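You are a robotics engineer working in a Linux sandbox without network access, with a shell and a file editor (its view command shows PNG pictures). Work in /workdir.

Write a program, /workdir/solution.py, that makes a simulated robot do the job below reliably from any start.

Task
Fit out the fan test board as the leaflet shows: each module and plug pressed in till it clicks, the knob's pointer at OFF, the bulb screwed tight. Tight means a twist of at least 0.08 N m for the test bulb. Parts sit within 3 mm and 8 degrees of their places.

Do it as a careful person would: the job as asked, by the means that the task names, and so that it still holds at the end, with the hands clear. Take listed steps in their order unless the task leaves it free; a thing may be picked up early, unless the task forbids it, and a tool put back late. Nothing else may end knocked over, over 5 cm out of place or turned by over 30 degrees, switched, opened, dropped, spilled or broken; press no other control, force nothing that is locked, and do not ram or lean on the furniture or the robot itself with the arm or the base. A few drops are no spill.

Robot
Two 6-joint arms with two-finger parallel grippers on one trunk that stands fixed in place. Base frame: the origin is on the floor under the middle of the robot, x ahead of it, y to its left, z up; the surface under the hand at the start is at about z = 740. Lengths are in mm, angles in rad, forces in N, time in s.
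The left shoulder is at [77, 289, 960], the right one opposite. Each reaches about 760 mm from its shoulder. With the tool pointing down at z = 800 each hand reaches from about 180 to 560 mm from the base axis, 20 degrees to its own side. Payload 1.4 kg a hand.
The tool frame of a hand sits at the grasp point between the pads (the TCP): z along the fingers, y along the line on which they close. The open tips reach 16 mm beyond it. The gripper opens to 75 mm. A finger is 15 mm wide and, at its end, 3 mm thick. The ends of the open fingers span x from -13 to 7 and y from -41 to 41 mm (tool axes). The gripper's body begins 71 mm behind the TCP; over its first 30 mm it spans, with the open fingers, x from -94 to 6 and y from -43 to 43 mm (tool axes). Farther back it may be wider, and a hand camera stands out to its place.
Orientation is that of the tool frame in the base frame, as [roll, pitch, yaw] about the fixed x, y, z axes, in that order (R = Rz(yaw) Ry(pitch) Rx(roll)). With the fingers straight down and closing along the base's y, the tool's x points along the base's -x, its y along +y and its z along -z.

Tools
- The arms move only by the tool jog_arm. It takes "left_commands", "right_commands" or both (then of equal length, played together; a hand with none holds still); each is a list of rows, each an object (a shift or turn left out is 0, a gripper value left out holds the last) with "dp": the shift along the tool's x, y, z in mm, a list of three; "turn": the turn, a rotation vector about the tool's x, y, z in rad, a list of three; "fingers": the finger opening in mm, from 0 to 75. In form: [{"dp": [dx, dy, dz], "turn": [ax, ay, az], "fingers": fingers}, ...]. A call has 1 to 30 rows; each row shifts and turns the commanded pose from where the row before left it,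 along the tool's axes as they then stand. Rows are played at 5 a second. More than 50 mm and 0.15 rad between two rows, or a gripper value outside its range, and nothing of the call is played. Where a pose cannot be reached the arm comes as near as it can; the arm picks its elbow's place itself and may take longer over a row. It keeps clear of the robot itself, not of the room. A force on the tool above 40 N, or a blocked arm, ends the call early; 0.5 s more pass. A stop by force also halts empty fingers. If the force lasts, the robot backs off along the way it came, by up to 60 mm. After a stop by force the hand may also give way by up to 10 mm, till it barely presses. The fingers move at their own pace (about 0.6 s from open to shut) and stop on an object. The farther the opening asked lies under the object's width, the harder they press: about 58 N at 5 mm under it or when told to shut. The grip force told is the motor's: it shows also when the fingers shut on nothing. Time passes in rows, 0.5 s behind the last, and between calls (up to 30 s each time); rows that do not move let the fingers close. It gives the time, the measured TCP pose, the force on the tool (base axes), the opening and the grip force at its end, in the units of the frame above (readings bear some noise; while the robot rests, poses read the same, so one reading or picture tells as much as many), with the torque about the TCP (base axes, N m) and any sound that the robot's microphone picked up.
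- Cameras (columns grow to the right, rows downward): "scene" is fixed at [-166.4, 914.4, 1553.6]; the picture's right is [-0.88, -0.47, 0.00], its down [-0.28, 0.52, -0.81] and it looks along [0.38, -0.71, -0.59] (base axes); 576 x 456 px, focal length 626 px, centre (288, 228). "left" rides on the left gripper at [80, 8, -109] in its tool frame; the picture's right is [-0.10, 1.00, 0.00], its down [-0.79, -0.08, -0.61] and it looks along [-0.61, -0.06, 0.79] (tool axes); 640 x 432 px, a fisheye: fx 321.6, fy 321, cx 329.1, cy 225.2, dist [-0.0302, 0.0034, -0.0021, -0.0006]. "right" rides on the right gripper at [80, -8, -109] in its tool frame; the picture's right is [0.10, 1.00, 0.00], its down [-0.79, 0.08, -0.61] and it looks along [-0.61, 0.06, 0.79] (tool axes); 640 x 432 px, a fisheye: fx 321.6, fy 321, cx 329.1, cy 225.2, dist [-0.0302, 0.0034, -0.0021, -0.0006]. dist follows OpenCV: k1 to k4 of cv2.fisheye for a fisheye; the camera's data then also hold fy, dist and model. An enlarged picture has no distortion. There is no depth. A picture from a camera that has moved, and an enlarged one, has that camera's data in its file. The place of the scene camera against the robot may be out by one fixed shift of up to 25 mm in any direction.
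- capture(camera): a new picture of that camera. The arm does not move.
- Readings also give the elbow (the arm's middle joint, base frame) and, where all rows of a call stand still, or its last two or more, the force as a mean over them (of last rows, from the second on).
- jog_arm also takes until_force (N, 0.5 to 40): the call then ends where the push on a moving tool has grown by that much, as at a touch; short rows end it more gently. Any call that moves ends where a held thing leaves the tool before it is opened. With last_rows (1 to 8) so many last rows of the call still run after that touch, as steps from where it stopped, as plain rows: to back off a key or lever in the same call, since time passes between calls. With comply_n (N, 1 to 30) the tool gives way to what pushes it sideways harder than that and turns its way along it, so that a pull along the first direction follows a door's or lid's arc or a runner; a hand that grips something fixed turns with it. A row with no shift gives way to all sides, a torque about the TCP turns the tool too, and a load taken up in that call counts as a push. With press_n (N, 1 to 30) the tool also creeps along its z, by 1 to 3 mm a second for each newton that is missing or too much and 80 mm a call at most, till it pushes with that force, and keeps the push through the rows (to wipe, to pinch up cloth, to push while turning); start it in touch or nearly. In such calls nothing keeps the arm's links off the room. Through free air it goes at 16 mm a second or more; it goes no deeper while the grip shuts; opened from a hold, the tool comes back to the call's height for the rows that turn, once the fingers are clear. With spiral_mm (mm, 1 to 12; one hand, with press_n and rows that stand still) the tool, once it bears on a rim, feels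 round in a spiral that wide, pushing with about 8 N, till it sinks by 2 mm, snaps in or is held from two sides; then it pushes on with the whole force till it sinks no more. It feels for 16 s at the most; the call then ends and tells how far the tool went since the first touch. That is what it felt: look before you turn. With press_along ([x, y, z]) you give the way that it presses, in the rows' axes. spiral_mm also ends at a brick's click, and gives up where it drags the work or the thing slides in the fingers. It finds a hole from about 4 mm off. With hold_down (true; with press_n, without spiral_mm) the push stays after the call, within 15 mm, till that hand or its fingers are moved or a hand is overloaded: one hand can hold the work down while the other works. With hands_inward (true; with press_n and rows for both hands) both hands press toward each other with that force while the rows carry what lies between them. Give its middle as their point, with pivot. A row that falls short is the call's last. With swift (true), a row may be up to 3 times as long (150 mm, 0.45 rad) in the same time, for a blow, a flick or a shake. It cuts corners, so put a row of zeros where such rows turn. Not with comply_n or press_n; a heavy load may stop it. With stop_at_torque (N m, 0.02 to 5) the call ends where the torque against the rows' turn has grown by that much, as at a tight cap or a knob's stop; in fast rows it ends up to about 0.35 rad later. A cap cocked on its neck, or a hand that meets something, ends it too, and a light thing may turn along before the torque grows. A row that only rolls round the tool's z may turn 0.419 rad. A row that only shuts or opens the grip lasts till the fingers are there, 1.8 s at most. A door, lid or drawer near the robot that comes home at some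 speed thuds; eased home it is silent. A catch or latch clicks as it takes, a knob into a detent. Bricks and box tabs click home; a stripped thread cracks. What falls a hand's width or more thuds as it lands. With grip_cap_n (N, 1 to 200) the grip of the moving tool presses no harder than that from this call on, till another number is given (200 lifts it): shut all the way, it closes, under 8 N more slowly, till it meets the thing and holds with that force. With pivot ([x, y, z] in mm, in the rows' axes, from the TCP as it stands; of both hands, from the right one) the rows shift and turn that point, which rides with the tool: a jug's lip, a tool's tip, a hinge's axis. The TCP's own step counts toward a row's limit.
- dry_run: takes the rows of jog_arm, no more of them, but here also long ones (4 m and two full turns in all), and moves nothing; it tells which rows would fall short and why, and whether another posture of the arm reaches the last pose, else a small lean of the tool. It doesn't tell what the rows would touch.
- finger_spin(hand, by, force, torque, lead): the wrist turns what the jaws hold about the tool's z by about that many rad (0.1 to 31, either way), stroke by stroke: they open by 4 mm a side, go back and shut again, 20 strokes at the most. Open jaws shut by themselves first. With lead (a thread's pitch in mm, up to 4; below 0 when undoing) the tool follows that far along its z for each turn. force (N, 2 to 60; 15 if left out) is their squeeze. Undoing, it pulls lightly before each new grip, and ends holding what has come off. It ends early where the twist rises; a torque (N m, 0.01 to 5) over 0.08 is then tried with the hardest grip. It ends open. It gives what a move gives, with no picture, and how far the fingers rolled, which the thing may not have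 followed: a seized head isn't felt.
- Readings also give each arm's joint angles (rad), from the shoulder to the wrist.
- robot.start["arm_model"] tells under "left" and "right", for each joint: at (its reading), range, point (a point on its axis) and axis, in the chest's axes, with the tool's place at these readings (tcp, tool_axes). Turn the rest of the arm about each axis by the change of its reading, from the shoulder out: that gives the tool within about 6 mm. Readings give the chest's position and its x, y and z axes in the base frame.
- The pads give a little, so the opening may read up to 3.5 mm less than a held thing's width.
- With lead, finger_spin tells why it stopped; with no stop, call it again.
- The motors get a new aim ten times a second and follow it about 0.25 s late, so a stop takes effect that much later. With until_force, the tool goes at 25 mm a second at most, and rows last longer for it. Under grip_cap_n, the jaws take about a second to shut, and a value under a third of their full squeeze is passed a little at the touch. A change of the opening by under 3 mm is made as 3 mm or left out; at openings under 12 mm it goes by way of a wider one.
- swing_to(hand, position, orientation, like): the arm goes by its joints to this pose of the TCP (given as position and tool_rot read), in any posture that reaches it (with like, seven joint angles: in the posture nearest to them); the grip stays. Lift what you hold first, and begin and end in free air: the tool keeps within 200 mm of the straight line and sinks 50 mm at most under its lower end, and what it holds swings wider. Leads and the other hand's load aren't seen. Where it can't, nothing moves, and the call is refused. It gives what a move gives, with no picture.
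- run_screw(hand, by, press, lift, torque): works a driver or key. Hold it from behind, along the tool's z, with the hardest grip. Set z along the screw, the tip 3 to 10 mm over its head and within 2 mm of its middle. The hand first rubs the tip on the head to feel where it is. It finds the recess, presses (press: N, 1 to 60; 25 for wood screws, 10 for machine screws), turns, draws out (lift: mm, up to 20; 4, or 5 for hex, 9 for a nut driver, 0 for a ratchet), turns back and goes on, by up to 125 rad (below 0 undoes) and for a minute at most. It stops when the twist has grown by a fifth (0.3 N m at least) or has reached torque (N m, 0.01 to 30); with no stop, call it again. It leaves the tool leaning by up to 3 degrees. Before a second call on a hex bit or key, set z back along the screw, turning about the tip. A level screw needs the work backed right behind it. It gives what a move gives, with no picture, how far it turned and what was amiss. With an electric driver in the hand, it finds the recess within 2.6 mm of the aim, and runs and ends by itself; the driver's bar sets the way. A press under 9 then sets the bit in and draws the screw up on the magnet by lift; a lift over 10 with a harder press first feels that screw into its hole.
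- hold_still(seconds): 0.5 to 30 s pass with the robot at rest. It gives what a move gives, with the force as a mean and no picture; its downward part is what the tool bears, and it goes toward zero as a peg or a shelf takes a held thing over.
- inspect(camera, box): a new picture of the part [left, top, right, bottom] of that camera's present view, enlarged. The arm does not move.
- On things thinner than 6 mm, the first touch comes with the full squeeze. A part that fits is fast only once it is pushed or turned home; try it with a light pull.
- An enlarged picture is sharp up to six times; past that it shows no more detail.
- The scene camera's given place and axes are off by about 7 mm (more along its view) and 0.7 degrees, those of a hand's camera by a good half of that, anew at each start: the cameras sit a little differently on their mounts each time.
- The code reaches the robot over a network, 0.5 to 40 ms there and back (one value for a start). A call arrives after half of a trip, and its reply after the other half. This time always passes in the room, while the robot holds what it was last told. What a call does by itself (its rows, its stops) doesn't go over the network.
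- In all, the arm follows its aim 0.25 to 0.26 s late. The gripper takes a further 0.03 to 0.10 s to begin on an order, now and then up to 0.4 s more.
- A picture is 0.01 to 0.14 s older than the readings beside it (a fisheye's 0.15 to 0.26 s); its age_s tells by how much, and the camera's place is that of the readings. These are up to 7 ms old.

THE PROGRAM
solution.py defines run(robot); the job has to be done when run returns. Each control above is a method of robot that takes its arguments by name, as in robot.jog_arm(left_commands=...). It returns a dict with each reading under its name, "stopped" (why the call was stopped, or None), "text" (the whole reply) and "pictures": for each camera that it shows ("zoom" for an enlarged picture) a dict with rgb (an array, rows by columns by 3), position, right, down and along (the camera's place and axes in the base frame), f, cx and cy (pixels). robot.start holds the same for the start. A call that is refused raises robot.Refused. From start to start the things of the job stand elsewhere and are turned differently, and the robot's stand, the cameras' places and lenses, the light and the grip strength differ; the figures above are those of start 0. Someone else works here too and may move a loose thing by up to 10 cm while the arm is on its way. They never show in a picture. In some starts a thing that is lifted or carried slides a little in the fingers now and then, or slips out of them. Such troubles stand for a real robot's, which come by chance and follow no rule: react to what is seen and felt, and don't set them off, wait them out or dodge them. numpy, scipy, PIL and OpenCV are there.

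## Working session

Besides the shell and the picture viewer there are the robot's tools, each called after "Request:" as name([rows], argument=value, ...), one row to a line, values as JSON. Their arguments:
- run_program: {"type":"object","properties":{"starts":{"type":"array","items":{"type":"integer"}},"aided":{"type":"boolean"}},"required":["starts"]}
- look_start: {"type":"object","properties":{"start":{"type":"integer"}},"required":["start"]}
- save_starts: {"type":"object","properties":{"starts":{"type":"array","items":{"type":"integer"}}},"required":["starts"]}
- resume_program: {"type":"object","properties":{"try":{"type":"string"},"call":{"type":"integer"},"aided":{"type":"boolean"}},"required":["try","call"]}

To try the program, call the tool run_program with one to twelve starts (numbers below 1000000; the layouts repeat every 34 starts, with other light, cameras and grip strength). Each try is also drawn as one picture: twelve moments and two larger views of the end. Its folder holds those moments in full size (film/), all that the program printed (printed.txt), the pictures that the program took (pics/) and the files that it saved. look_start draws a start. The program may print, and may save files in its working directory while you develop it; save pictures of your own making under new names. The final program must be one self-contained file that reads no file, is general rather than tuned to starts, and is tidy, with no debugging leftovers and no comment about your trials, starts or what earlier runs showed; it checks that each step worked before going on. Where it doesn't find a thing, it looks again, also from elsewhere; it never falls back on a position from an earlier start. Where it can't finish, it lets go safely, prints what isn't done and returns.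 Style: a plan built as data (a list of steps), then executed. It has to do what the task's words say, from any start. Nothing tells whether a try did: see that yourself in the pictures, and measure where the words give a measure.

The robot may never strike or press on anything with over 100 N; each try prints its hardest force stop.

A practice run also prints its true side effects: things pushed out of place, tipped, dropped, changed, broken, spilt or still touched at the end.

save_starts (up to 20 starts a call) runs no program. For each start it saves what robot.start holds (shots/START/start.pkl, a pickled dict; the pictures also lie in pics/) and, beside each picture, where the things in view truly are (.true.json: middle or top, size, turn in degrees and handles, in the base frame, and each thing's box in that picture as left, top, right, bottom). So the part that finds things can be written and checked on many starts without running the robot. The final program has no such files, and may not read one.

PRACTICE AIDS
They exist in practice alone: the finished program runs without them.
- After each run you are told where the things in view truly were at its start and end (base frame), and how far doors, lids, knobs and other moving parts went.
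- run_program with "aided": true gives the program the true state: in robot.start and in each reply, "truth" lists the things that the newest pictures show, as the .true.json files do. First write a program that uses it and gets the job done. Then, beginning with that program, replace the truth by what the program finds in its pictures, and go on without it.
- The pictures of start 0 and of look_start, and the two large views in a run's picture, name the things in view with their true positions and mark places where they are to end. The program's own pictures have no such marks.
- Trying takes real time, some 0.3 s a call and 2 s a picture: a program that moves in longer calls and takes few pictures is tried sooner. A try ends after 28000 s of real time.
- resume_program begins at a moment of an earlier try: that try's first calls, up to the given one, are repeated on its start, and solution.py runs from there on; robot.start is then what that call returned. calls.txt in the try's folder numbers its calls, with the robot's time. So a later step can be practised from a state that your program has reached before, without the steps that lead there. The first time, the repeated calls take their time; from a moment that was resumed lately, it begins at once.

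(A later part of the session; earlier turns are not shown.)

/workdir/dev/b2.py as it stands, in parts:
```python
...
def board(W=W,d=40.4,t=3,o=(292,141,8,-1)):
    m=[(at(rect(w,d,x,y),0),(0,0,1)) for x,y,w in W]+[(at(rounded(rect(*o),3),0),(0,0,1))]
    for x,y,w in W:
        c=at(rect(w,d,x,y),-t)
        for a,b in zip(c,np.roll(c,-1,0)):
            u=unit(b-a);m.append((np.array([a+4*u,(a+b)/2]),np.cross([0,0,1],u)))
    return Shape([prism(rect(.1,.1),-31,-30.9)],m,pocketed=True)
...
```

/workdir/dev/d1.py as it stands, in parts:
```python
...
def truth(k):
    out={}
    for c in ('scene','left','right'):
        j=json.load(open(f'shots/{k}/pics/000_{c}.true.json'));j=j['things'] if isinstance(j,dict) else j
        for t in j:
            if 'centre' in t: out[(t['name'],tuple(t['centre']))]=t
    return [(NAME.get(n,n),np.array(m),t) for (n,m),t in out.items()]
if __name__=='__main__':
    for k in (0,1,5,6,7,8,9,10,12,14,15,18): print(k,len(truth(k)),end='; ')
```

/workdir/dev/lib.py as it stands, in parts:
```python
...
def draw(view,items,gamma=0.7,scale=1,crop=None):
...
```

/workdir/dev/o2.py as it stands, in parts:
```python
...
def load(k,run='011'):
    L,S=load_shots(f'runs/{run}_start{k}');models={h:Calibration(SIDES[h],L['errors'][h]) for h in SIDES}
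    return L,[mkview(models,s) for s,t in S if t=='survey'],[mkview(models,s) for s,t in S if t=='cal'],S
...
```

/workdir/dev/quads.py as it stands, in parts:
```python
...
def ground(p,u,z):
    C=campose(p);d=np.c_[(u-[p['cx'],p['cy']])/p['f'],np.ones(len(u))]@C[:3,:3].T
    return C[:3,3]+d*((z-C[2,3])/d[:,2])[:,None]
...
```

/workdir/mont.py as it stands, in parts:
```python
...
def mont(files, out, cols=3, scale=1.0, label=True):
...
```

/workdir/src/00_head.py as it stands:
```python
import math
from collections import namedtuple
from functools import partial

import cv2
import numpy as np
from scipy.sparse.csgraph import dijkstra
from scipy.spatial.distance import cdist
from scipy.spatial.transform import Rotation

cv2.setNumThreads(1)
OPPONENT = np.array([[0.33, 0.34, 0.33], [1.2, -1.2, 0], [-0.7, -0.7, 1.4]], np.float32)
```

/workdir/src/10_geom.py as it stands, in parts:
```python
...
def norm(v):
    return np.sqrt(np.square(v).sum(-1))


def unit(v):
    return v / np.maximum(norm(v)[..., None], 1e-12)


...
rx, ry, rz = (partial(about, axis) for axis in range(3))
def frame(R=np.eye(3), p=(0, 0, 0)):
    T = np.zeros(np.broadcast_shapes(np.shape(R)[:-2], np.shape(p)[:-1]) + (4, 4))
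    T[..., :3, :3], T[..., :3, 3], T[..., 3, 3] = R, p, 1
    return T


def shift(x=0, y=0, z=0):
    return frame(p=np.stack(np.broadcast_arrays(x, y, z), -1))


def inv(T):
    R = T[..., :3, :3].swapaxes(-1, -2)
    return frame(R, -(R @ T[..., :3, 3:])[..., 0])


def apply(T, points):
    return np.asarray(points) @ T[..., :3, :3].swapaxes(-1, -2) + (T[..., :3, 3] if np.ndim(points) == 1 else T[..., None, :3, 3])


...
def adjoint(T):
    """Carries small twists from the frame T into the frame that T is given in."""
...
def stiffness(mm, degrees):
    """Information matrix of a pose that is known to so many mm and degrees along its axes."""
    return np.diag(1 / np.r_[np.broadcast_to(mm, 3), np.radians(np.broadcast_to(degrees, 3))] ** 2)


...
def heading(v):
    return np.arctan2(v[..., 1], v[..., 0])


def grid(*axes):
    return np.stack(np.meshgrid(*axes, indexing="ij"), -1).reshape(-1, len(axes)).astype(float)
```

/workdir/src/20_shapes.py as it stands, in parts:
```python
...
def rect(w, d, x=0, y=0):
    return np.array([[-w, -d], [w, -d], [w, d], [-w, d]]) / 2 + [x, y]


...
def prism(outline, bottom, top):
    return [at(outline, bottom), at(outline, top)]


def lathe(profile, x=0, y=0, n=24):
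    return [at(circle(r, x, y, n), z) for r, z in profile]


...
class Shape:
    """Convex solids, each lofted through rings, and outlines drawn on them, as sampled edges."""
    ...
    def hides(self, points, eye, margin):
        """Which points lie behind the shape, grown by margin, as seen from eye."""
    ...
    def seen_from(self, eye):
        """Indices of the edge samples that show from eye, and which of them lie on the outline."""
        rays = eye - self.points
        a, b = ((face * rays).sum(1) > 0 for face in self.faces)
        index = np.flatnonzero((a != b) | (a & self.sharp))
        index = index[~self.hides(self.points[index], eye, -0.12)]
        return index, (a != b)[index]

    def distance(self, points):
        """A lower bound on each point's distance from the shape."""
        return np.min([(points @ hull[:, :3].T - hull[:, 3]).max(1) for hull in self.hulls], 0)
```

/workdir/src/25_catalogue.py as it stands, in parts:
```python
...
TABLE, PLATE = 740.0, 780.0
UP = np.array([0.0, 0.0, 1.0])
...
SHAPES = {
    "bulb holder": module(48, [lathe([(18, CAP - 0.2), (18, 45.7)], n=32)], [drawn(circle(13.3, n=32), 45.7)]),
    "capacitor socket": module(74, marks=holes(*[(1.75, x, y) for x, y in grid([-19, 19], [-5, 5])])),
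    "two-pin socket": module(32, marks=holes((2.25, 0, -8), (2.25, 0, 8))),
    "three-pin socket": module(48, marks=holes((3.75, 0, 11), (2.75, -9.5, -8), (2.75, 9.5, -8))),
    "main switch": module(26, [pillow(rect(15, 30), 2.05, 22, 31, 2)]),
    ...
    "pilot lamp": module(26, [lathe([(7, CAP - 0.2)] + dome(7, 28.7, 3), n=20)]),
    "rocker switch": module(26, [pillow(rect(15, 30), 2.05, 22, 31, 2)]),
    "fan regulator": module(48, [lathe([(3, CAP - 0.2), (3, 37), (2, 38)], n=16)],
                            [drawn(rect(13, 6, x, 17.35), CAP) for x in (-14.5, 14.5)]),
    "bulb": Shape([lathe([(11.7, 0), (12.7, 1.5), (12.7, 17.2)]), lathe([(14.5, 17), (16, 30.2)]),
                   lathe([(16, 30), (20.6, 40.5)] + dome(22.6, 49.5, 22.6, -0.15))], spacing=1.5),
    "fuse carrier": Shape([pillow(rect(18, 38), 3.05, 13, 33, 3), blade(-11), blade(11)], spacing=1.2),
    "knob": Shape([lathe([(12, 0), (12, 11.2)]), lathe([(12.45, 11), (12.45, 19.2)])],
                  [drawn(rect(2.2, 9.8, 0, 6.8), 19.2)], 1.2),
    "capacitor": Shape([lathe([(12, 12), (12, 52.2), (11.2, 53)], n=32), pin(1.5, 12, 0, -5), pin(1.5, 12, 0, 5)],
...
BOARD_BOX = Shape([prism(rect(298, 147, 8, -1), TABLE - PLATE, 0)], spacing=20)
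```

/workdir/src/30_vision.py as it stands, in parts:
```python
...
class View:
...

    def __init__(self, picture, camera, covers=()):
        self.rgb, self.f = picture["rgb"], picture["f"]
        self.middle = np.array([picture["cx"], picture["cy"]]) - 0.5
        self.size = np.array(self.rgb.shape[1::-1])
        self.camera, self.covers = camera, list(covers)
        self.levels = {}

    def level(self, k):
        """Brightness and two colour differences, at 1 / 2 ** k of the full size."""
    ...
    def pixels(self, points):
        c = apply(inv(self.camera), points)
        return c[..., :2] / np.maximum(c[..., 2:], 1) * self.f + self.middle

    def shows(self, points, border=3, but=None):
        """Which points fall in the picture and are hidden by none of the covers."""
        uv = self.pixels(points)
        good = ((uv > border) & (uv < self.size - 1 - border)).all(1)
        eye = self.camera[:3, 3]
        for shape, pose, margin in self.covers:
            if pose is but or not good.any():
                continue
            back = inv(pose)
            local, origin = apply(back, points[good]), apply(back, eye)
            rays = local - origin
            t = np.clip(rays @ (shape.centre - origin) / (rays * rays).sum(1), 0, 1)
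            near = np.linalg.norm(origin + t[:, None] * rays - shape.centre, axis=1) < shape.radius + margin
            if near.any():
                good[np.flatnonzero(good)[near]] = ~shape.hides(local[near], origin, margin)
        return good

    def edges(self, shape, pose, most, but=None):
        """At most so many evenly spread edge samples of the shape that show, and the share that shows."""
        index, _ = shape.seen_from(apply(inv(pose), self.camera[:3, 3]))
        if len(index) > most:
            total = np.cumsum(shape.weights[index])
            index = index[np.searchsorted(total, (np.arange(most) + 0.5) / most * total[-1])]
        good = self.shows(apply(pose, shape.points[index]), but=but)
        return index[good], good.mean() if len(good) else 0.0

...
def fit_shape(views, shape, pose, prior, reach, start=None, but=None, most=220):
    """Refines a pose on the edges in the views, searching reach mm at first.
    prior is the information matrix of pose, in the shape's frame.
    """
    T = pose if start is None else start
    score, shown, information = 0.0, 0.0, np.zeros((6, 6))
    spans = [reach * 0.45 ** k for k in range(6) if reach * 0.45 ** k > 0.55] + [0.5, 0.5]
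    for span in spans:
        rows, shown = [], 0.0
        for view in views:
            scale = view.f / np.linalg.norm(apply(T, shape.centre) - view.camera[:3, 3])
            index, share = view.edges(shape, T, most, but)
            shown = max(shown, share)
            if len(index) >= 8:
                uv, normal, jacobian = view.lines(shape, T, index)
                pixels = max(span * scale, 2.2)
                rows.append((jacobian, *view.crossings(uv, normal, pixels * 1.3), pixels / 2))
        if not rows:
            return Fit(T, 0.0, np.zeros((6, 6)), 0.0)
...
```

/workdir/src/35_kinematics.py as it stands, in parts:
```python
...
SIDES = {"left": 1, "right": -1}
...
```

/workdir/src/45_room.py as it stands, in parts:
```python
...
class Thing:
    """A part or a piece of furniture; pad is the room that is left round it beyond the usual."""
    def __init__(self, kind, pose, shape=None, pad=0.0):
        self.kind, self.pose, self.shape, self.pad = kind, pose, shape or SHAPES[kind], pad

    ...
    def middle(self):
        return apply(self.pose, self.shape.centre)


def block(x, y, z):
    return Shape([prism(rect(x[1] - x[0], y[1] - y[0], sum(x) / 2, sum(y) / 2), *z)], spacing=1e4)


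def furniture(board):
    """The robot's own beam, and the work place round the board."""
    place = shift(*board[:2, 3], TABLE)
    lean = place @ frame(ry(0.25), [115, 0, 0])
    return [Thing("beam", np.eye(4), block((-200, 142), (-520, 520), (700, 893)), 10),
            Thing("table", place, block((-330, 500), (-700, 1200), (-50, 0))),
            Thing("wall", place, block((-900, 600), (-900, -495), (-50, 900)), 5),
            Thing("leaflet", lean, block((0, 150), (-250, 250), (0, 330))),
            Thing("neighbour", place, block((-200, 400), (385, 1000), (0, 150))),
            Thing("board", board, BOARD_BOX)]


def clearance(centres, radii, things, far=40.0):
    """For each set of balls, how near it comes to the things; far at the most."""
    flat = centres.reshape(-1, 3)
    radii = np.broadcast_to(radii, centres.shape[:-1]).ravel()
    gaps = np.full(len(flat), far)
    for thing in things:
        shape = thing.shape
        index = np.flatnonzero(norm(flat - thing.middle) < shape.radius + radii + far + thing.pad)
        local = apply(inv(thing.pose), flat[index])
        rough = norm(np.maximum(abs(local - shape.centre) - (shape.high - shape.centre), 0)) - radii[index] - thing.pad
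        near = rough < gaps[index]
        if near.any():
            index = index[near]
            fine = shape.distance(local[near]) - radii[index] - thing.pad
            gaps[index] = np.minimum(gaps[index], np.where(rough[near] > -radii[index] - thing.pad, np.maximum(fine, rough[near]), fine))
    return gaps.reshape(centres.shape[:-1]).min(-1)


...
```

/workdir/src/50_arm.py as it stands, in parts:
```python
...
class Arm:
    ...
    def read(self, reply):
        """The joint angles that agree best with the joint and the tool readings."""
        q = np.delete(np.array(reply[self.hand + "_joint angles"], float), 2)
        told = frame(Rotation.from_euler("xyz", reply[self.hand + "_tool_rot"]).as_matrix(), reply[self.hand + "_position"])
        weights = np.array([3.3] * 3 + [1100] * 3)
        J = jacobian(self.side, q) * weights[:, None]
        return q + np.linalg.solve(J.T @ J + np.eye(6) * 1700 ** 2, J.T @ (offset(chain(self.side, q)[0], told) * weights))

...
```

```bash
cd /workdir; python3 - <<'E'
s=open('src/25_catalogue.py').read()
s=s.rstrip()+'''
RACKS = {"long rack": ((285, -30), Shape([prism(rect(166, 55), 0, 24)], spacing=4)),
         "short rack": ((285, 60), Shape([prism(rect(150, 60), 0, 24)], spacing=4))}

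# Each kind's colour (hue against the white plate, then brightness against the table), and the number of
# turns about its axis that leave it the same (0: any turn).
WHITE, BLACK = (0.97, 0.99, 1.04, 1.45), (0.95, 0.98, 1.07, 0.36)
LOOKS = {"bulb holder": (BLACK, 2), "capacitor socket": ((0.57, 0.87, 1.56, 0.9), 2),
         "two-pin socket": ((0.93, 0.98, 1.09, 0.98), 2), "three-pin socket": ((1.03, 1.02, 0.95, 1.33), 1),
         "main switch": ((1.55, 0.71, 0.74, 0.72), 2), "fuse base": ((1.22, 0.91, 0.87, 0.57), 2),
         "pilot lamp": ((0.65, 1.46, 0.89, 0.72), 2), "rocker switch": (WHITE, 2), "fan regulator": (WHITE, 1),
         "bulb": (WHITE, 0), "fuse carrier": ((1.08, 1.03, 0.89, 1.1), 2), "knob": (BLACK, 1), "capacitor": (WHITE, 2),
         "neon tester": ((1.55, 0.9, 0.55, 0.8), 2), "three-pin plug": ((1.36, 1.13, 0.51, 0.9), 1)}
TABLE_HUE = np.array([1.115, 1.02, 0.865])
ROUND = ("bulb", "knob", "capacitor")


@cache
def rests(kind):
    """The poses in which a part can lie on a level top with its middle over the origin; upright comes first."""
    shape, order = SHAPES[kind], LOOKS[kind][1]
    heart = shape.centre + {"bulb": -8, "capacitor": 5}.get(kind, 2) * UP
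    planes = ConvexHull(shape.corners - heart).equations
    feet = -planes[:, :3] * planes[:, 3:]
    planes = planes[(feet @ planes[:, :3].T + planes[:, 3]).max(1) < 0.02]
    twins = rz(np.arange(0, 2 * np.pi, 0.1 if kind in ROUND else 2 * np.pi / order))
    downs = [-UP]
    for down in planes[np.argsort(-planes[:, 3]), :3]:
        if (twins @ down @ np.transpose(downs)).max() < 0.9:
            downs.append(down)
    turns = [ry(np.pi - math.acos(min(down[2], 1))) @ rz(-heading(down)) for down in downs[1:]]
    return [frame(R, -np.r_[R[:2] @ shape.centre, (shape.corners @ R[2]).min()]) for R in [np.eye(3), *turns]]


'''
open('src/25_catalogue.py','w').write(s)
s=open('src/00_head.py').read().replace('import partial','import cache, partial').replace('from scipy.spatial.distance','from scipy.spatial import ConvexHull\nfrom scipy.spatial.distance')
open('src/00_head.py','w').write(s)
s=open('src/45_room.py').read()
a=s.index('def furniture');b=s.index('def clearance')
s=s[:a]+'''BEAM = Thing("beam", np.eye(4), block((-200, 142), (-520, 520), (700, 893)), 10)
LEAFLET = Shape([[np.c_[np.full(3, x), [(150, 0), (340, 0), (315, 252)]] for x in (-208, 212)]], spacing=1e4)
NEIGHBOURS = [((-900, -428), (-200, 140), (0, 60)), ((-900, -445), (140, 380), (0, 260)), ((-430, -366), (-82, -4), (0, 40)),
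              ((-423, -359), (48, 112), (0, 47)), ((-405, -377), (66, 94), (0, 142)), ((-400, -357), (-155, -129), (0, 20))]
TABLE_LOW, TABLE_HIGH = np.array([-420, -255]), np.array([520, 380])


def furniture(board):
    """The work place that the board is screwed to, with the next work place to its left."""
    bench = board @ shift(z=TABLE - PLATE)
    return [BEAM, Thing("table", bench, block((-1000, 560), (-262, 420), (-50, 0))),
            Thing("wall", bench, block((TABLE_HIGH[0], 900), (-1000, 600), (-50, 900)), 2),
            Thing("leaflet", bench, LEAFLET, 4), Thing("board", board, BOARD_BOX),
            Thing("brackets", bench, block((-162, 178), (-12, 12), (0, 7))),
            *[Thing("neighbour", bench, block(*box), 3) for box in NEIGHBOURS]]


'''+s[b:]
open('src/45_room.py','w').write(s)
s=open('src/30_vision.py').read()
s=s.replace('''    def __init__(self, picture, camera, covers=()):
        self.rgb, self.f = picture["rgb"], picture["f"]
''','''    def __init__(self, picture, camera, covers=(), white=(1, 1, 1)):
        self.rgb, self.f, self.white = picture["rgb"], picture["f"], np.float32(white)
''').replace('''        self.camera, self.covers = camera, list(covers)
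        self.levels = {}
''','''        self.camera, self.eye, self.covers = camera, camera[:3, 3], list(covers)
        self.levels, self.maps = {}, {}
''').replace("        eye = self.camera[:3, 3]\n","").replace("apply(back, eye)","apply(back, self.eye)").replace("apply(inv(pose), self.camera[:3, 3])","apply(inv(pose), self.eye)").replace("view.camera[:3, 3]","view.eye")
s=s.replace('''    def shows(self''','''    def ground(self, uv, z):
        """The points at the height z that show at these pixels."""
        rays = np.concatenate([(uv - self.middle) / self.f, np.ones_like(uv[..., :1])], -1) @ self.camera[:3, :3].T
        return self.eye + rays * ((z - self.eye[2]) / np.minimum(rays[..., 2:], -0.02))

    def shows(self''')
open('src/30_vision.py','w').write(s)
E
cat > src/47_find.py <<'E'
# ---------------------------------------------------------------- finding parts in pictures

def level_prior(shape, pose, mm, degrees):
    """Information on a shape's pose whose middle is known to so many mm and degrees along the base's axes."""
    A = adjoint(frame(pose[:3, :3]) @ frame(p=-shape.centre))
    return A.T @ stiffness(mm, degrees) @ A


def ridges(view, k):
    """How much of an edge lies near each pixel of a level, for eight directions, with a border of 64 pixels."""
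    if k not in view.maps:
        gx, gy = (cv2.Sobel(view.level(k), cv2.CV_32F, *axes, scale=1 / 8) for axes in ((1, 0), (0, 1)))
        a, b = (gx * gx - gy * gy).sum(2), 2 * (gx * gy).sum(2)
        power = np.hypot(a, b) + 1e-6
        sharp = power / (power + (0.022 * (view.level(k)[..., 0] + 14)) ** 2) * np.sqrt(power / cv2.dilate(power, np.ones((5, 5))))
        maps = []
        for angle in np.arange(8) * np.pi / 4:
            ridge = cv2.dilate(sharp * np.maximum((a * math.cos(angle) + b * math.sin(angle)) / power, 0) ** 2, np.ones((3, 3)))
            maps.append(np.pad(cv2.GaussianBlur(ridge, (0, 0), 0.8) - 0.5 * cv2.blur(ridge, (19, 19)), 64))
        view.maps[k] = np.float32(maps)
    return view.maps[k]


def tints(view):
    """Hue and brightness against the table near by, at half the size."""
    if "tints" not in view.maps:
        rgb = cv2.pyrDown(view.rgb.astype(np.float32)) / view.white + 1
        bright = rgb.mean(2, keepdims=True)
        wood = np.exp(-np.square((rgb / bright - TABLE_HUE) / 0.05).sum(2, keepdims=True)) + 1e-4
        coarse = cv2.GaussianBlur(cv2.resize(np.dstack([bright * wood, wood]), (40, 40), interpolation=cv2.INTER_AREA), (0, 0), 5)
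        light = cv2.resize(coarse[..., 0] / coarse[..., 1], rgb.shape[1::-1])
        view.maps["tints"] = np.float32(np.dstack([rgb / bright, np.log(bright[..., 0] / light)]))
    return view.maps["tints"]


@cache
def core(shape):
    """Points well inside a shape."""
    points = grid(*np.linspace(shape.low, shape.high, 11).T)
    points = points[shape.distance(points) < -3.5]
    return points[np.linspace(0, len(points) - 1, 40).astype(int)]


def colour_match(view, kind, pose):
    """From 0 to 1, how well the picture has the kind's colour where the part would be."""
    uv = np.clip(view.pixels(apply(pose, core(SHAPES[kind]))), 0, view.size - 1).astype(int) // 2
    seen, colour = tints(view)[uv[:, 1], uv[:, 0]], np.array(LOOKS[kind][0])
    hue = colour[:3] - 1
    share = np.clip((seen[:, :3] - 1) @ hue / (hue @ hue), 0.65, 1.4)
    astray = norm(seen[:, :3] - 1 - share[:, None] * hue) / (0.055 + 0.13 * norm(hue))
    lighter = seen[:, 3] - math.log(colour[3])
    dark = np.where(lighter > 0, lighter / (0.2 if colour[3] > 0.85 else 0.35), lighter / (0.3 if colour[3] > 0.85 else 0.7))
    return np.sort(np.exp(-0.5 * (astray ** 2 + dark ** 2)))[16:].mean()


@cache
def outline(shape, direction):
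    """A few edge samples that show from a direction."""
    index = shape.seen_from(shape.centre + 350 * unit(np.array(direction, float)))[0]
    total = np.cumsum(shape.weights[index])
    return index[np.searchsorted(total, (np.arange(64) + 0.5) / 64 * total[-1])]


def slide(view, shape, poses, reach):
    """Shifts each pose, level and by up to reach mm, to where its edges lie best; gives the scores and the poses."""
    middles = apply(poses, shape.centre)
    scale = view.f / norm(middles[0] - view.eye)
    k = int(np.clip(round(math.log2(scale / 0.85)), 0, 3))
    index = np.array([outline(shape, tuple(d)) for d in np.rint(4 * unit(apply(inv(poses), view.eye) - shape.centre)).tolist()])
    uv, ahead = (view.pixels(apply(poses, shape.points[index] + s * shape.tangents[index])) / 2 ** k for s in (0, 1))
    maps = ridges(view, k)
    height, width = maps.shape[1:]
    span = min(int(reach * scale / 2 ** k), 30)
    offsets = grid(*[np.arange(-span, span + 1, 2)] * 2).astype(int)
    cells = np.clip(np.rint(uv) + 64, 31, [width - 32, height - 32]).astype(int)
    slants = (np.rint(heading(ahead - uv) / (np.pi / 8)).astype(int) + 4) % 8
    scores = maps.take(((slants * height + cells[..., 1]) * width + cells[..., 0])[..., None] + offsets @ [1, width]).mean(1)
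    moved = view.ground(view.pixels(middles) + offsets[scores.argmax(1)] * 2 ** k, middles[:, 2:])
    return scores.max(1), frame(p=moved - middles) @ poses


def lies(kind, usual):
    """The ways in which a part may lie: the usual ones, or all of them."""
    poses = rests(kind)
    if kind == "capacitor":
        poses = [*poses, *[shift(z=20) @ frame(ry(a)) @ frame(p=-SHAPES[kind].centre) for a in (0.85, 2.2)]]
    return poses[:2 if kind in ("bulb", "capacitor", "fuse carrier") else 1] if usual else poses


def guesses(view, kinds, uv, floor, usual):
    """The kinds and poses that may explain what shows round a pixel, the likeliest first."""
    found = []
    for kind in kinds:
        shape = SHAPES[kind]
        for rest in lies(kind, usual):
            upright = abs(rest[2, 2]) > 0.99
            count = 1 if upright and kind in ROUND else 26 // (LOOKS[kind][1] if upright else 1)
            place = view.ground(uv, floor + apply(rest, shape.centre)[2]) * [1, 1, 0] + floor * UP
            scores, poses = slide(view, shape, frame(rz(np.arange(count) * np.pi / 13), place) @ rest, 22)
            pose = poses[scores.argmax()]
            found.append((scores.max() * (0.25 + colour_match(view, kind, pose)), kind, pose))
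    return sorted(found, key=lambda guess: -guess[0])


def best_turn(views, kind, pose, prior, but=None):
    """The best fit among the turns of a part about its own axis that look nearly alike."""
    count = {"knob": 12, "capacitor": 6, "bulb": 1}.get(kind, 2 if LOOKS[kind][1] == 1 else 1)
    turns = frame(rz(np.arange(count) * 2 * np.pi / max(LOOKS[kind][1], 1) / count))
    return max((fit_shape(views, SHAPES[kind], pose @ T, adjoint(T).T @ prior @ adjoint(T), 2.5, but=but) for T in turns),
               key=lambda fit: fit.score)


def recognise(view, kinds, uv, floor=TABLE, usual=True):
    """The merit, kind and pose of the part that shows round a pixel."""
    best = (0, None, None)
    ranked = guesses(view, kinds, uv, floor, usual)[:4]
    for rank, kind, pose in ranked:
        if rank > max(0.2, 0.62 * ranked[0][0]):
            shape = SHAPES[kind]
            fit = fit_shape([view], shape, pose, level_prior(shape, pose, (5, 5, 1.5), (4, 4, 12)), 4.5, most=120)
            merit = fit.score * (0.35 + 0.65 * colour_match(view, kind, fit.pose)) * min(1, fit.shown + 0.35)
            best = max(best, (merit * (shape.radius / 30) ** 0.15, kind, fit.pose), key=lambda entry: entry[0])
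    return best


def paint(mask, view, shape, pose):
    corners = apply(pose, shape.corners)
    if len(corners) <= 8:
        corners = np.linspace(corners[:, None], corners, 12).reshape(-1, 3)
    corners = corners[apply(inv(view.camera), corners)[:, 2] > 15]
    if len(corners) > 2:
        cv2.fillConvexPoly(mask, cv2.convexHull(np.int32(view.pixels(corners) / 2)), 1)


def spots(view, explained):
    """Pixels round which there are edges that none of the explained shapes account for."""
    mask = np.zeros(view.level(1).shape[:2], np.uint8)
    for shape, pose in explained:
        paint(mask, view, shape, pose)
    edges = np.maximum(ridges(view, 1).max(0)[64:-64, 64:-64] - 0.3, 0) * (1 - cv2.dilate(mask, np.ones((7, 7))))
    size = view.f / (view.eye[2] - TABLE) / 2
    density = cv2.GaussianBlur(edges, (0, 0), 11 * size)
    peaks = (density == cv2.dilate(density, np.ones((int(16 * size) | 1,) * 2))) & (density > 0.025)
    return np.argwhere(peaks)[:, ::-1] * 2.0


def find_parts(views, wanted, board, known, usual=True):
    """Looks in the views for the wanted kinds, among all that the known things don't account for."""
    found, wanted = [], list(wanted)
    solid = [t for t in known if t.kind not in ("table", "wall", "beam")]
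    hidden = [t for t in solid if t.kind not in RACKS and (usual or t.kind != "board")]
    seeds = []
    for view in views:
        hand = list(view.covers)
        view.covers += [(t.shape, t.pose, -1.0) for t in solid]
        for uv in spots(view, [cover[:2] for cover in hand] + [(t.shape, t.pose) for t in hidden]):
            place = view.ground(uv, TABLE + 15)
            on_table = apply(inv(board), place)[:2]
            if (on_table > TABLE_LOW - 25).all() and (on_table < TABLE_HIGH + 10).all():
                seeds.append((unit(view.eye - place)[2] * min(1, np.minimum(uv, view.size - uv).min() / 70), view, uv))
    seeds.sort(key=lambda seed: -seed[0])
    results = {}
    for least in (0.62, 0.52, 0.42):
        for n, (_, view, uv) in enumerate(seeds):
            if not wanted or any(t.shape.hides(apply(inv(t.pose), view.ground(uv[None], TABLE)), apply(inv(t.pose), view.eye), 3)[0] for t in found):
                continue
            if n not in results or results[n][0] > 0.3:
                floors = [TABLE] + [PLATE + 8] * (not usual and BOARD_BOX.distance(apply(inv(board), view.ground(uv[None], PLATE)))[0] < 25)
                results[n] = max((recognise(view, sorted(set(wanted)), uv, floor, usual) for floor in floors), key=lambda entry: entry[0])
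            merit, kind, pose = results[n]
            if merit > least and clearance(apply(pose, core(SHAPES[kind])), 0, [t for t in solid + found if t.kind not in RACKS]) > -1:
                found.append(Thing(kind, best_turn([view], kind, pose, level_prior(SHAPES[kind], pose, 2, (6, 6, 12))).pose))
                found[-1].merit = merit
                wanted.remove(kind)
                for other in views:
                    other.covers.append((SHAPES[kind], found[-1].pose, 0.5))
    return found


def find_racks(views, board):
    """The two racks to the right of the board."""
    racks = []
    for kind, (place, shape) in RACKS.items():
        guess = board @ shift(*place, TABLE - PLATE)
        fits = []
        for view in sorted(views, key=lambda view: -view.edges(shape, guess, 40)[1] - unit(view.eye - guess[:3, 3])[2])[:3]:
            scores, poses = slide(view, shape, guess @ frame(rz(np.radians(np.arange(-9, 10, 1.5)))), 30)
            pose = poses[scores.argmax()]
            fits.append(fit_shape([view], shape, pose, stiffness((5, 5, 0.7), (0.5, 0.5, 3)), 4))
        fit = max(fits, key=lambda fit: fit.score * fit.shown)
        racks.append(Thing(kind, fit.pose, shape) if fit.score > 0.45 else Thing(kind, guess, shape, 15))
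    return racks


E
cat > dev/d3.py <<'E'
from dev.d1 import *
ALL=[k for k in SHAPES]+['rocker switch']*2+['capacitor']
plate=np.c_[grid(np.arange(-120,140,20),[-3,3]),np.zeros(26)]
def sample(v,P):
    ok=v.shows(P);uv=v.pixels(P[ok]).round().astype(int);return v.rgb[uv[:,1],uv[:,0]].astype(float)
def loadw(k,run='011'):
    L,V,C,S=load(k,run);hands=[s.hand for s,t in S if t=='survey'];ch=[s.hand for s,t in S if t=='cal']
    W={h:np.median(np.vstack([sample(v,apply(L['board'],plate)) for v,g in zip(C,ch) if g==h]),0) for h in SIDES}
    for v,h in zip(V,hands): v.white=np.float32(W[h]/W[h].mean())
    return L,V
def report(k,F):
    out=[];T=truth(k)
    for t in F:
        c=[(norm(m-t.middle),m,j) for n,m,j in T if n==t.kind]
        if not c: out.append('%s %.2f %s'%(t.kind,t.merit,t.middle.round()));continue
        d,m,j=min(c,key=lambda x:x[0]);o=LOOKS[t.kind][1]
        dy=(np.degrees(heading(t.pose[:3,0]))-j['yaw']+180/o)%(360/o)-180/o if o and j['tilt']==0 else 0
        if d>3 or abs(dy)>4 or t.merit<.55: out.append('%s m%.2f d%.1f dy%.0f'%(t.kind,t.merit,d,dy))
    miss=list(ALL)
    for t in F: miss.remove(t.kind)
    return '; '.join(out)+(' MISSING '+str(miss) if miss else '')
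if __name__=='__main__':
    for kind in SHAPES: print(kind,[round(np.degrees(np.arccos(r[2,2]))) for r in rests(kind)],end='; ')
    print()
    for k in (0,1,5,6,7,8,9,10,12,14,15,18):
        L,V=loadw(k);t=time.time();b=L['board'];R=find_racks(V,b);F=find_parts(V,ALL,b,furniture(b)+R)
        print(k,'%.1fs'%(time.time()-t),[(apply(inv(b),r.pose[:3,3])[:2].round().tolist(),r.pad) for r in R],report(k,F))
        pickle.dump((b,[(t.kind,t.pose) for t in R],[(t.kind,t.pose) for t in F],L['errors']),open(f'tmp/found{k}.pkl','wb'))
E
python3 -m dev.d3
```

```text
bulb holder [0, 180, 102, 108, 126, 126]; capacitor socket [0, 180, 82, 82]; two-pin socket [0, 180, 82, 82]; three-pin socket [0, 180, 82, 82, 82, 82]; main switch [0, 90, 180, 150, 90]; fuse base [0, 180, 82, 82]; pilot lamp [0, 90, 180, 90]; rocker switch [0, 90, 180, 150, 90]; fan regulator [0, 151, 151, 153, 153, 180, 90, 90, 90, 90, 45, 45, 45, 45]; bulb [0, 78, 180]; fuse carrier [0, 90, 61, 180, 73]; knob [0, 180, 90]; capacitor [0, 90, 180]; neon tester [0, 90, 64, 69, 149, 180, 135]; three-pin plug [0, 90, 90, 64, 64, 175, 90, 90, 90, 90, 135, 135, 60, 60, 90, 90]; 
0 5.1s [([279.0, -21.0], 0.0), ([283.0, 60.0], 0.0)] three-pin plug 0.83 [ 295. -374.  760.]; three-pin socket m0.94 d6.4 dy-1; rocker switch m0.74 d5.8 dy-1; fan regulator m0.85 d4.7 dy-1; rocker switch m0.75 d3.8 dy0; rocker switch m0.84 d5.1 dy-0; pilot lamp m0.85 d4.4 dy-0; main switch m0.78 d4.0 dy-0; capacitor socket m0.75 d6.0 dy-0; bulb m0.71 d5.1 dy0; capacitor m0.78 d3.5 dy0; fuse base m0.71 d6.8 dy-0; neon tester 0.82 [ 314. -174.  758.]; bulb holder m0.67 d4.9 dy-0; capacitor m0.59 d4.4 dy0; fuse carrier m0.52 d2.2 dy0 MISSING ['knob']
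1 4.1s [([293.0, -40.0], 0.0), ([283.0, 59.0], 0.0)] rocker switch m0.81 d9.1 dy-1; capacitor m0.64 d10.8 dy0; main switch m0.87 d10.5 dy-1; neon tester 0.86 [ 530. -456.  758.]; rocker switch m0.79 d8.8 dy-1; rocker switch m0.79 d6.7 dy-0; capacitor m0.63 d9.0 dy0; three-pin socket m0.81 d7.7 dy-0; three-pin plug 0.75 [ 452. -483.  761.]; bulb m0.76 d12.0 dy0; fan regulator m0.75 d7.6 dy-1; fuse base m0.72 d10.7 dy0; pilot lamp m0.83 d11.6 dy-1; two-pin socket m0.67 d10.7 dy0; bulb holder m0.76 d8.2 dy-0; fuse carrier m0.53 d11.6 dy0; capacitor socket m0.53 d12.4 dy2; knob m0.49 d11.7 dy-1
5 4.6s [([291.0, -41.0], 0.0), ([270.0, 64.0], 0.0)] bulb holder m0.68 d17.6 dy1; two-pin socket m0.92 d17.0 dy0; main switch m0.90 d16.2 dy0; capacitor m0.63 d14.7 dy0; three-pin socket m0.89 d18.7 dy0; pilot lamp m0.82 d12.9 dy0; rocker switch m0.80 d16.9 dy0; rocker switch m0.74 d13.7 dy0; fan regulator m0.81 d18.5 dy-0; rocker switch m0.73 d14.2 dy0; capacitor m0.62 d12.5 dy0; neon tester 0.69 [ 354. -247.  761.]; fuse base m0.74 d15.9 dy1; three-pin plug 0.82 [ 619. -317.  761.]; capacitor socket m0.66 d18.1 dy0; fuse carrier m0.43 d15.8 dy0; bulb m0.49 d14.8 dy0 MISSING ['knob']
6 4.0s [([289.0, -40.0], 0.0), ([283.0, 59.0], 0.0)] three-pin plug 0.79 [ 273. -416.  760.]; fuse base m0.64 d6.3 dy0; main switch m0.84 d7.6 dy1; rocker switch m0.83 d7.3 dy0; two-pin socket m0.86 d6.8 dy0; three-pin socket m0.89 d4.4 dy-0; bulb m0.83 d6.4 dy0; rocker switch m0.71 d8.0 dy-0; pilot lamp m0.90 d5.4 dy1; rocker switch m0.75 d6.7 dy1; neon tester 0.69 [ 444. -373.  763.]; fan regulator m0.78 d5.1 dy1; capacitor m0.67 d7.1 dy0; capacitor m0.71 d5.1 dy0; bulb holder m0.66 d5.5 dy1; fuse carrier m0.56 d21.7 dy0; knob m0.47 d8.6 dy-1; capacitor socket m0.45 d21.4 dy-89
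7 5.1s [([291.0, -41.0], 0.0), ([299.0, 61.0], 0.0)] rocker switch m0.73 d4.8 dy1; bulb holder m0.79 d6.9 dy2; rocker switch m0.76 d4.0 dy1; main switch m0.90 d5.7 dy1; three-pin socket m0.93 d5.4 dy1; pilot lamp m0.86 d10.0 dy1; fuse base m0.65 d5.2 dy1; two-pin socket m0.74 d10.1 dy1; rocker switch m0.68 d7.2 dy1; fan regulator m0.87 d4.5 dy1; neon tester 0.74 [ 457. -152.  757.]; capacitor m0.65 d7.0 dy0; capacitor m0.66 d9.6 dy0; three-pin plug 0.83 [ 663. -154.  762.]; capacitor socket m0.79 d3.9 dy1; fuse carrier m0.54 d3.3 dy0; bulb m0.47 d29.7 dy0; knob m0.50 d7.1 dy0
8 6.1s [([292.0, -39.0], 0.0), ([280.0, 40.0], 0.0)] main switch m0.78 d4.1 dy0; neon tester 0.81 [ 324. -437.  757.]; three-pin plug 0.77 [ 575. -368.  761.]; fuse carrier m0.48 d286.7 dy0; capacitor m0.50 d1.7 dy0; knob m0.46 d2.2 dy-153 MISSING ['capacitor socket']
9 5.0s [([303.0, -38.0], 0.0), ([282.0, 60.0], 0.0)] pilot lamp m0.92 d7.6 dy1; three-pin socket m0.91 d6.5 dy1; main switch m0.83 d4.1 dy1; fuse base m0.72 d5.2 dy1; rocker switch m0.84 d3.4 dy1; rocker switch m0.76 d6.3 dy0; rocker switch m0.72 d6.6 dy1; fan regulator m0.76 d4.4 dy1; bulb holder m0.68 d6.0 dy2; capacitor m0.63 d8.8 dy0; bulb m0.66 d10.1 dy0; three-pin plug 0.67 [347. 138. 760.]; neon tester 0.80 [ 738. -233.  760.]; capacitor m0.57 d8.4 dy0; fuse carrier m0.61 d9.3 dy0; knob m0.46 d10.1 dy-2 MISSING ['capacitor socket']
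10 4.5s [([290.0, -42.0], 0.0), ([314.0, 67.0], 0.0)] rocker switch m0.80 d5.5 dy1; three-pin socket m0.95 d7.0 dy0; rocker switch m0.82 d6.9 dy1; pilot lamp m0.79 d6.5 dy1; rocker switch m0.74 d5.8 dy1; two-pin socket m0.65 d6.1 dy0; fuse base m0.72 d5.2 dy1; neon tester 0.85 [ 405. -348.  758.]; main switch m0.81 d7.6 dy1; bulb m0.67 d8.8 dy0; bulb holder m0.68 d8.8 dy1; capacitor socket m0.83 d6.3 dy1; capacitor m0.63 d8.7 dy0; fan regulator m0.81 d7.9 dy1; three-pin plug 0.55 [ 494. -100.  756.]; capacitor m0.59 d7.9 dy0; fuse carrier m0.54 d9.5 dy0; knob m0.52 d5.6 dy-1
12 4.8s [([290.0, -41.0], 0.0), ([282.0, 59.0], 0.0)] pilot lamp m0.88 d3.9 dy1; main switch m0.81 d3.6 dy0; fan regulator m0.92 d6.1 dy1; three-pin socket m0.88 d7.1 dy1; rocker switch m0.65 d3.7 dy2; fuse base m0.68 d5.7 dy0; bulb m0.81 d6.5 dy0; rocker switch m0.64 d7.0 dy0; neon tester 0.85 [ 383. -307.  759.]; bulb holder m0.75 d6.9 dy0; rocker switch m0.65 d5.5 dy0; three-pin plug 0.74 [ 669. -297.  760.]; fuse carrier m0.59 d4.1 dy0; knob m0.47 d2.8 dy-2 MISSING ['capacitor socket']
14 4.0s [([290.0, -42.0], 0.0), ([282.0, 58.0], 0.0)] rocker switch m0.77 d9.7 dy2; fan regulator m0.85 d8.6 dy2; two-pin socket m0.88 d7.3 dy1; neon tester 0.75 [360.  31. 757.]; pilot lamp m0.90 d20.9 dy2; capacitor m0.63 d12.9 dy0; rocker switch m0.80 d10.0 dy1; three-pin plug 0.81 [ 627. -354.  760.]; main switch m0.75 d7.5 dy2; capacitor m0.56 d21.6 dy0; three-pin socket m0.42 d760.9 dy70; fuse carrier m0.47 d20.8 dy0; bulb holder m0.43 d16.0 dy90 MISSING ['capacitor socket', 'fuse base', 'bulb', 'knob', 'rocker switch']
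15 6.1s [([290.0, -41.0], 0.0), ([284.0, 58.0], 0.0)] fan regulator m0.89 d3.1 dy0; neon tester 0.77 [ 384. -315.  760.]; rocker switch m0.83 d3.2 dy0; three-pin plug 0.80 [ 499. -413.  760.]; rocker switch m0.73 d3.0 dy-1; two-pin socket m0.62 d5.0 dy0; capacitor socket m0.43 d18.3 dy-0; fuse carrier m0.44 d3.5 dy0; knob m0.46 d1.8 dy-3
18 4.1s [([292.0, -40.0], 0.0), ([308.0, 53.0], 0.0)] fan regulator m0.84 d15.1 dy-2; fuse carrier m0.81 d18.0 dy0; three-pin plug 0.71 [ 271. -419.  760.]; two-pin socket m0.69 d13.7 dy-3; bulb holder m0.78 d22.8 dy-3; rocker switch m0.69 d8.8 dy-3; main switch m0.68 d13.2 dy-3; rocker switch m0.68 d19.4 dy-2; rocker switch m0.66 d17.3 dy-3; three-pin socket m0.81 d13.2 dy-3; neon tester 0.76 [ 355. -269.  758.]; fuse base m0.72 d26.7 dy-2; pilot lamp m0.72 d24.1 dy-1; capacitor m0.63 d14.8 dy0; capacitor socket m0.91 d31.0 dy-2; capacitor m0.60 d18.2 dy0; knob m0.53 d23.5 dy-2 MISSING ['bulb']
```

```bash
cd /workdir
python3 - <<'E'
s=open('dev/d3.py').read()
a=s.index('def report');b=s.index("if __name__")
s=s[:a]+'''def align(k,F,board):
    T=truth(k);R=rz(heading(board[:3,0])+np.pi/2);d=[]
    for t in F:
        c=[t.middle-R@m for n,m,j in T if n==t.kind]
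        if c:d.append(min(c,key=norm))
    return frame(R,np.median(d,0)*[1,1,0])
def report(k,F,board,lim=.55):
    out=[];T=truth(k);A=align(k,F,board)
    for t in F:
        c=[(norm(apply(A,m)-t.middle),m,j) for n,m,j in T if n==t.kind]
        if not c:
            if t.merit<lim: out.append('%s %.2f %s'%(t.kind,t.merit,t.middle.round()))
            continue
        d,m,j=min(c,key=lambda x:x[0]);o=LOOKS[t.kind][1]
        dy=(np.degrees(heading((inv(A)@t.pose)[:3,0]))-j['yaw']+180/o)%(360/o)-180/o if o and j['tilt']==0 else 0
        if d>4 or abs(dy)>4 or t.merit<lim: out.append('%s m%.2f d%.1f dy%.0f'%(t.kind,t.merit,d,dy))
    miss=list(ALL)
    for t in F: miss.remove(t.kind)
    return '; '.join(out)+(' MISSING '+str(miss) if miss else '')
'''+'''if __name__=='__main__':
    for k in (0,1,5,6,7,8,9,10,12,15,18):
        L,V=loadw(k);t=time.time();b=L['board'];R=find_racks(V,b);F=find_parts(V,ALL,b,furniture(b)+R)
        print(k,'%.1fs'%(time.time()-t),report(k,F,b))
        pickle.dump((b,[(t.kind,t.pose) for t in R],[(t.kind,t.pose) for t in F],L['errors'],align(k,F,b)),open(f'tmp/found{k}.pkl','wb'))
'''
open('dev/d3.py','w').write(s)
s=open('src/47_find.py').read()
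s=s.replace("place) @ rest, 22)","place) @ rest, 0.8 * shape.radius + 3)")
open('src/47_find.py','w').write(s)
E
python3 -m dev.d3
cat > dev/d4.py <<'E'
from dev.d3 import *
ims=[]
for kind,ks in [('knob',(0,5,8,9)),('bulb',(5,7,18,9)),('fuse carrier',(0,5,8,15))]:
  for k in ks:
    L,V=loadw(k);A=pickle.load(open(f'tmp/found{k}.pkl','rb'))[4]
    m=apply(A,[m for n,m,j in truth(k) if n==kind][0])
    W=sorted([v for v in V if v.shows(m[None],20)[0]],key=lambda v:-unit(v.eye-m)[2])[:2]
    for v in W:
        r,p=guesses(v,[kind],v.pixels(m),TABLE,True)[0][::2];S=SHAPES[kind]
        f=fit_shape([v],S,p,level_prior(S,p,(5,5,1.5),(4,4,12)),4.5,most=120)
        im=draw(v,[(S,f.pose)],crop=210,scale=2);cv2.putText(im,'%d r%.2f f%.2f c%.2f'%(k,r,f.score,colour_match(v,kind,f.pose)),(2,12),0,.42,(0,255,0));ims.append(im)
mont(ims,'tmp/d4.png',8)
E
python3 -m dev.d4
```

```text
0 5.8s bulb m0.71 d4.1 dy0; fuse carrier m0.53 d3.3 dy0 MISSING ['knob']
1 4.3s fuse carrier m0.53 d1.1 dy0; knob m0.51 d0.8 dy-1
5 4.8s pilot lamp m0.82 d4.1 dy-0; capacitor m0.62 d4.1 dy0; fuse carrier m0.42 d2.3 dy0; bulb m0.48 d1.4 dy0 MISSING ['knob']
6 3.7s fuse carrier m0.56 d16.7 dy0; knob m0.49 d1.4 dy-2
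7 4.1s fuse carrier m0.54 d1.7 dy0; knob m0.50 d0.2 dy-1
8 5.9s fuse carrier m0.51 d284.2 dy0; capacitor m0.50 d0.2 dy0; knob m0.46 d1.3 dy-153
9 4.9s capacitor socket m0.65 d5.8 dy0; knob m0.46 d0.5 dy-3
10 4.3s three-pin plug 0.54 [ 494. -102.  757.]; fuse carrier m0.54 d1.5 dy0; knob m0.52 d1.1 dy-2
12 4.3s bulb m0.81 d4.1 dy0; knob m0.47 d0.6 dy-2
15 5.7s fuse carrier m0.44 d2.3 dy0; knob m0.46 d0.6 dy-3
18 3.5s bulb m0.52 d2.2 dy0; knob m0.53 d1.2 dy1
```

View /workdir/tmp/d4.png

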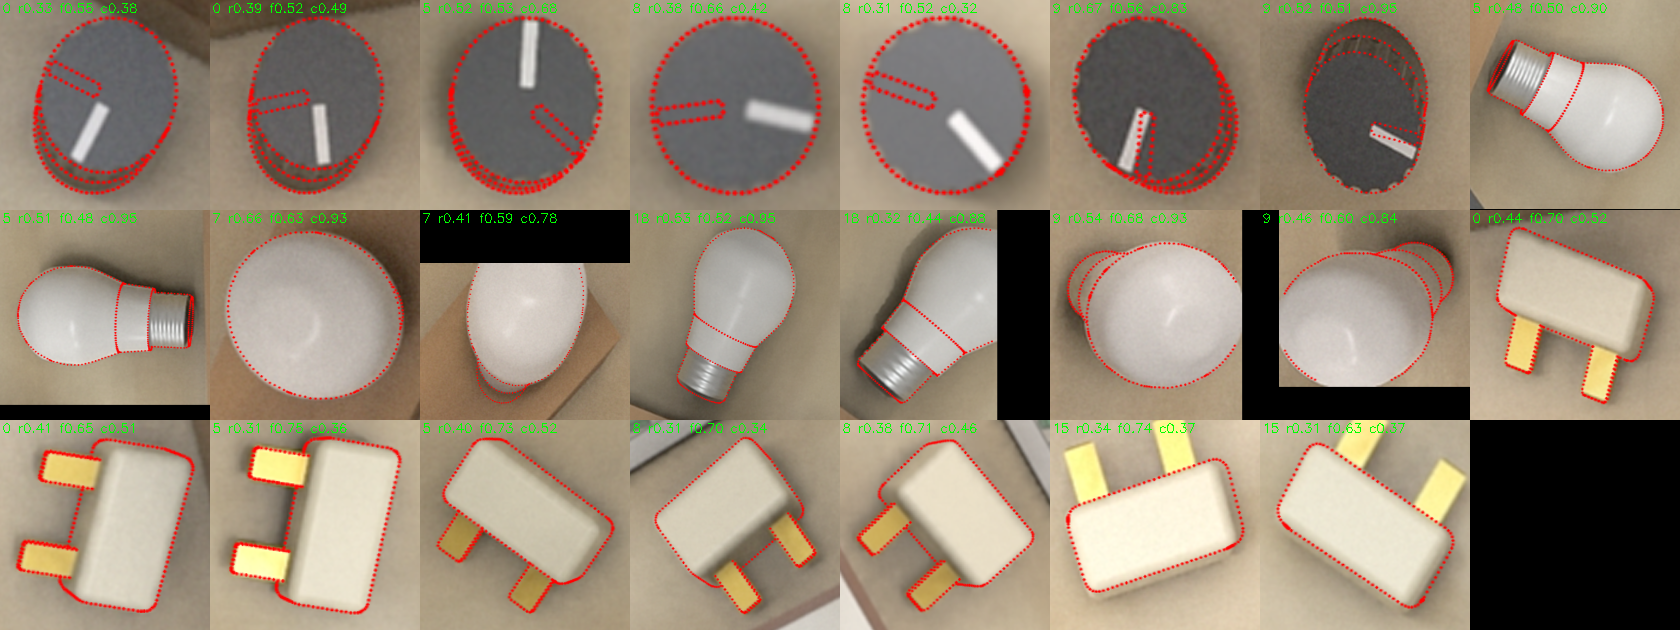

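```bash
cd /workdir; python3 - <<'E'
s=open('src/25_catalogue.py').read()
s=s.replace('''lathe([(14.5, 17), (16, 30.2)]),
                   lathe([(16, 30), (20.6, 40.5)] + dome''','''lathe([(14.5, 17), (17.1, 40)]),
                   lathe([(11.2, 19), (20.6, 40.5)] + dome''')
s=s.replace('''Shape([lathe([(12, 0), (12, 11.2)]), lathe([(12.45, 11), (12.45, 19.2)])],
                  [drawn''','''Shape([lathe([(12, 0), (12.35, 19.2)])], [drawn''')
s=s.replace("WHITE, BLACK = (0.97, 0.99, 1.04, 1.45), (0.95, 0.98, 1.07, 0.36)","WHITE, CREAM, BLACK = (0.97, 0.99, 1.04, 1.45), (1.03, 1.02, 0.95, 1.33), (0.95, 0.98, 1.07, 0.45)")
s=s.replace('((1.03, 1.02, 0.95, 1.33), 1)','(CREAM, 1)').replace('((1.08, 1.03, 0.89, 1.1), 2)','(CREAM, 2)')
open('src/25_catalogue.py','w').write(s)
s=open('src/47_find.py').read()
s=s.replace("count = 1 if upright and kind in ROUND else","count = 1 if upright and not LOOKS[kind][1] else")
s=s.replace("lighter / (0.2 if colour[3] > 0.85 else 0.35), lighter / (0.3 if colour[3] > 0.85 else 0.7))","lighter / (0.22 if colour[3] > 0.85 else 0.4), lighter / (0.3 if colour[3] > 0.85 else 0.9))")
open('src/47_find.py','w').write(s)
E
python3 -m dev.d3
```

```text
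0 3.6s bulb m0.71 d4.1 dy0
1 2.5s 
5 2.6s pilot lamp m0.83 d4.2 dy-0; capacitor m0.63 d4.2 dy0
6 2.2s 
7 2.2s 
8 3.3s capacitor m0.50 d0.3 dy0
9 3.3s capacitor socket m0.69 d5.8 dy0
10 2.8s three-pin plug 0.54 [ 494. -102.  757.]
12 3.0s bulb m0.82 d4.1 dy0
15 3.4s bulb m0.55 d4.9 dy0
18 2.6s 
```

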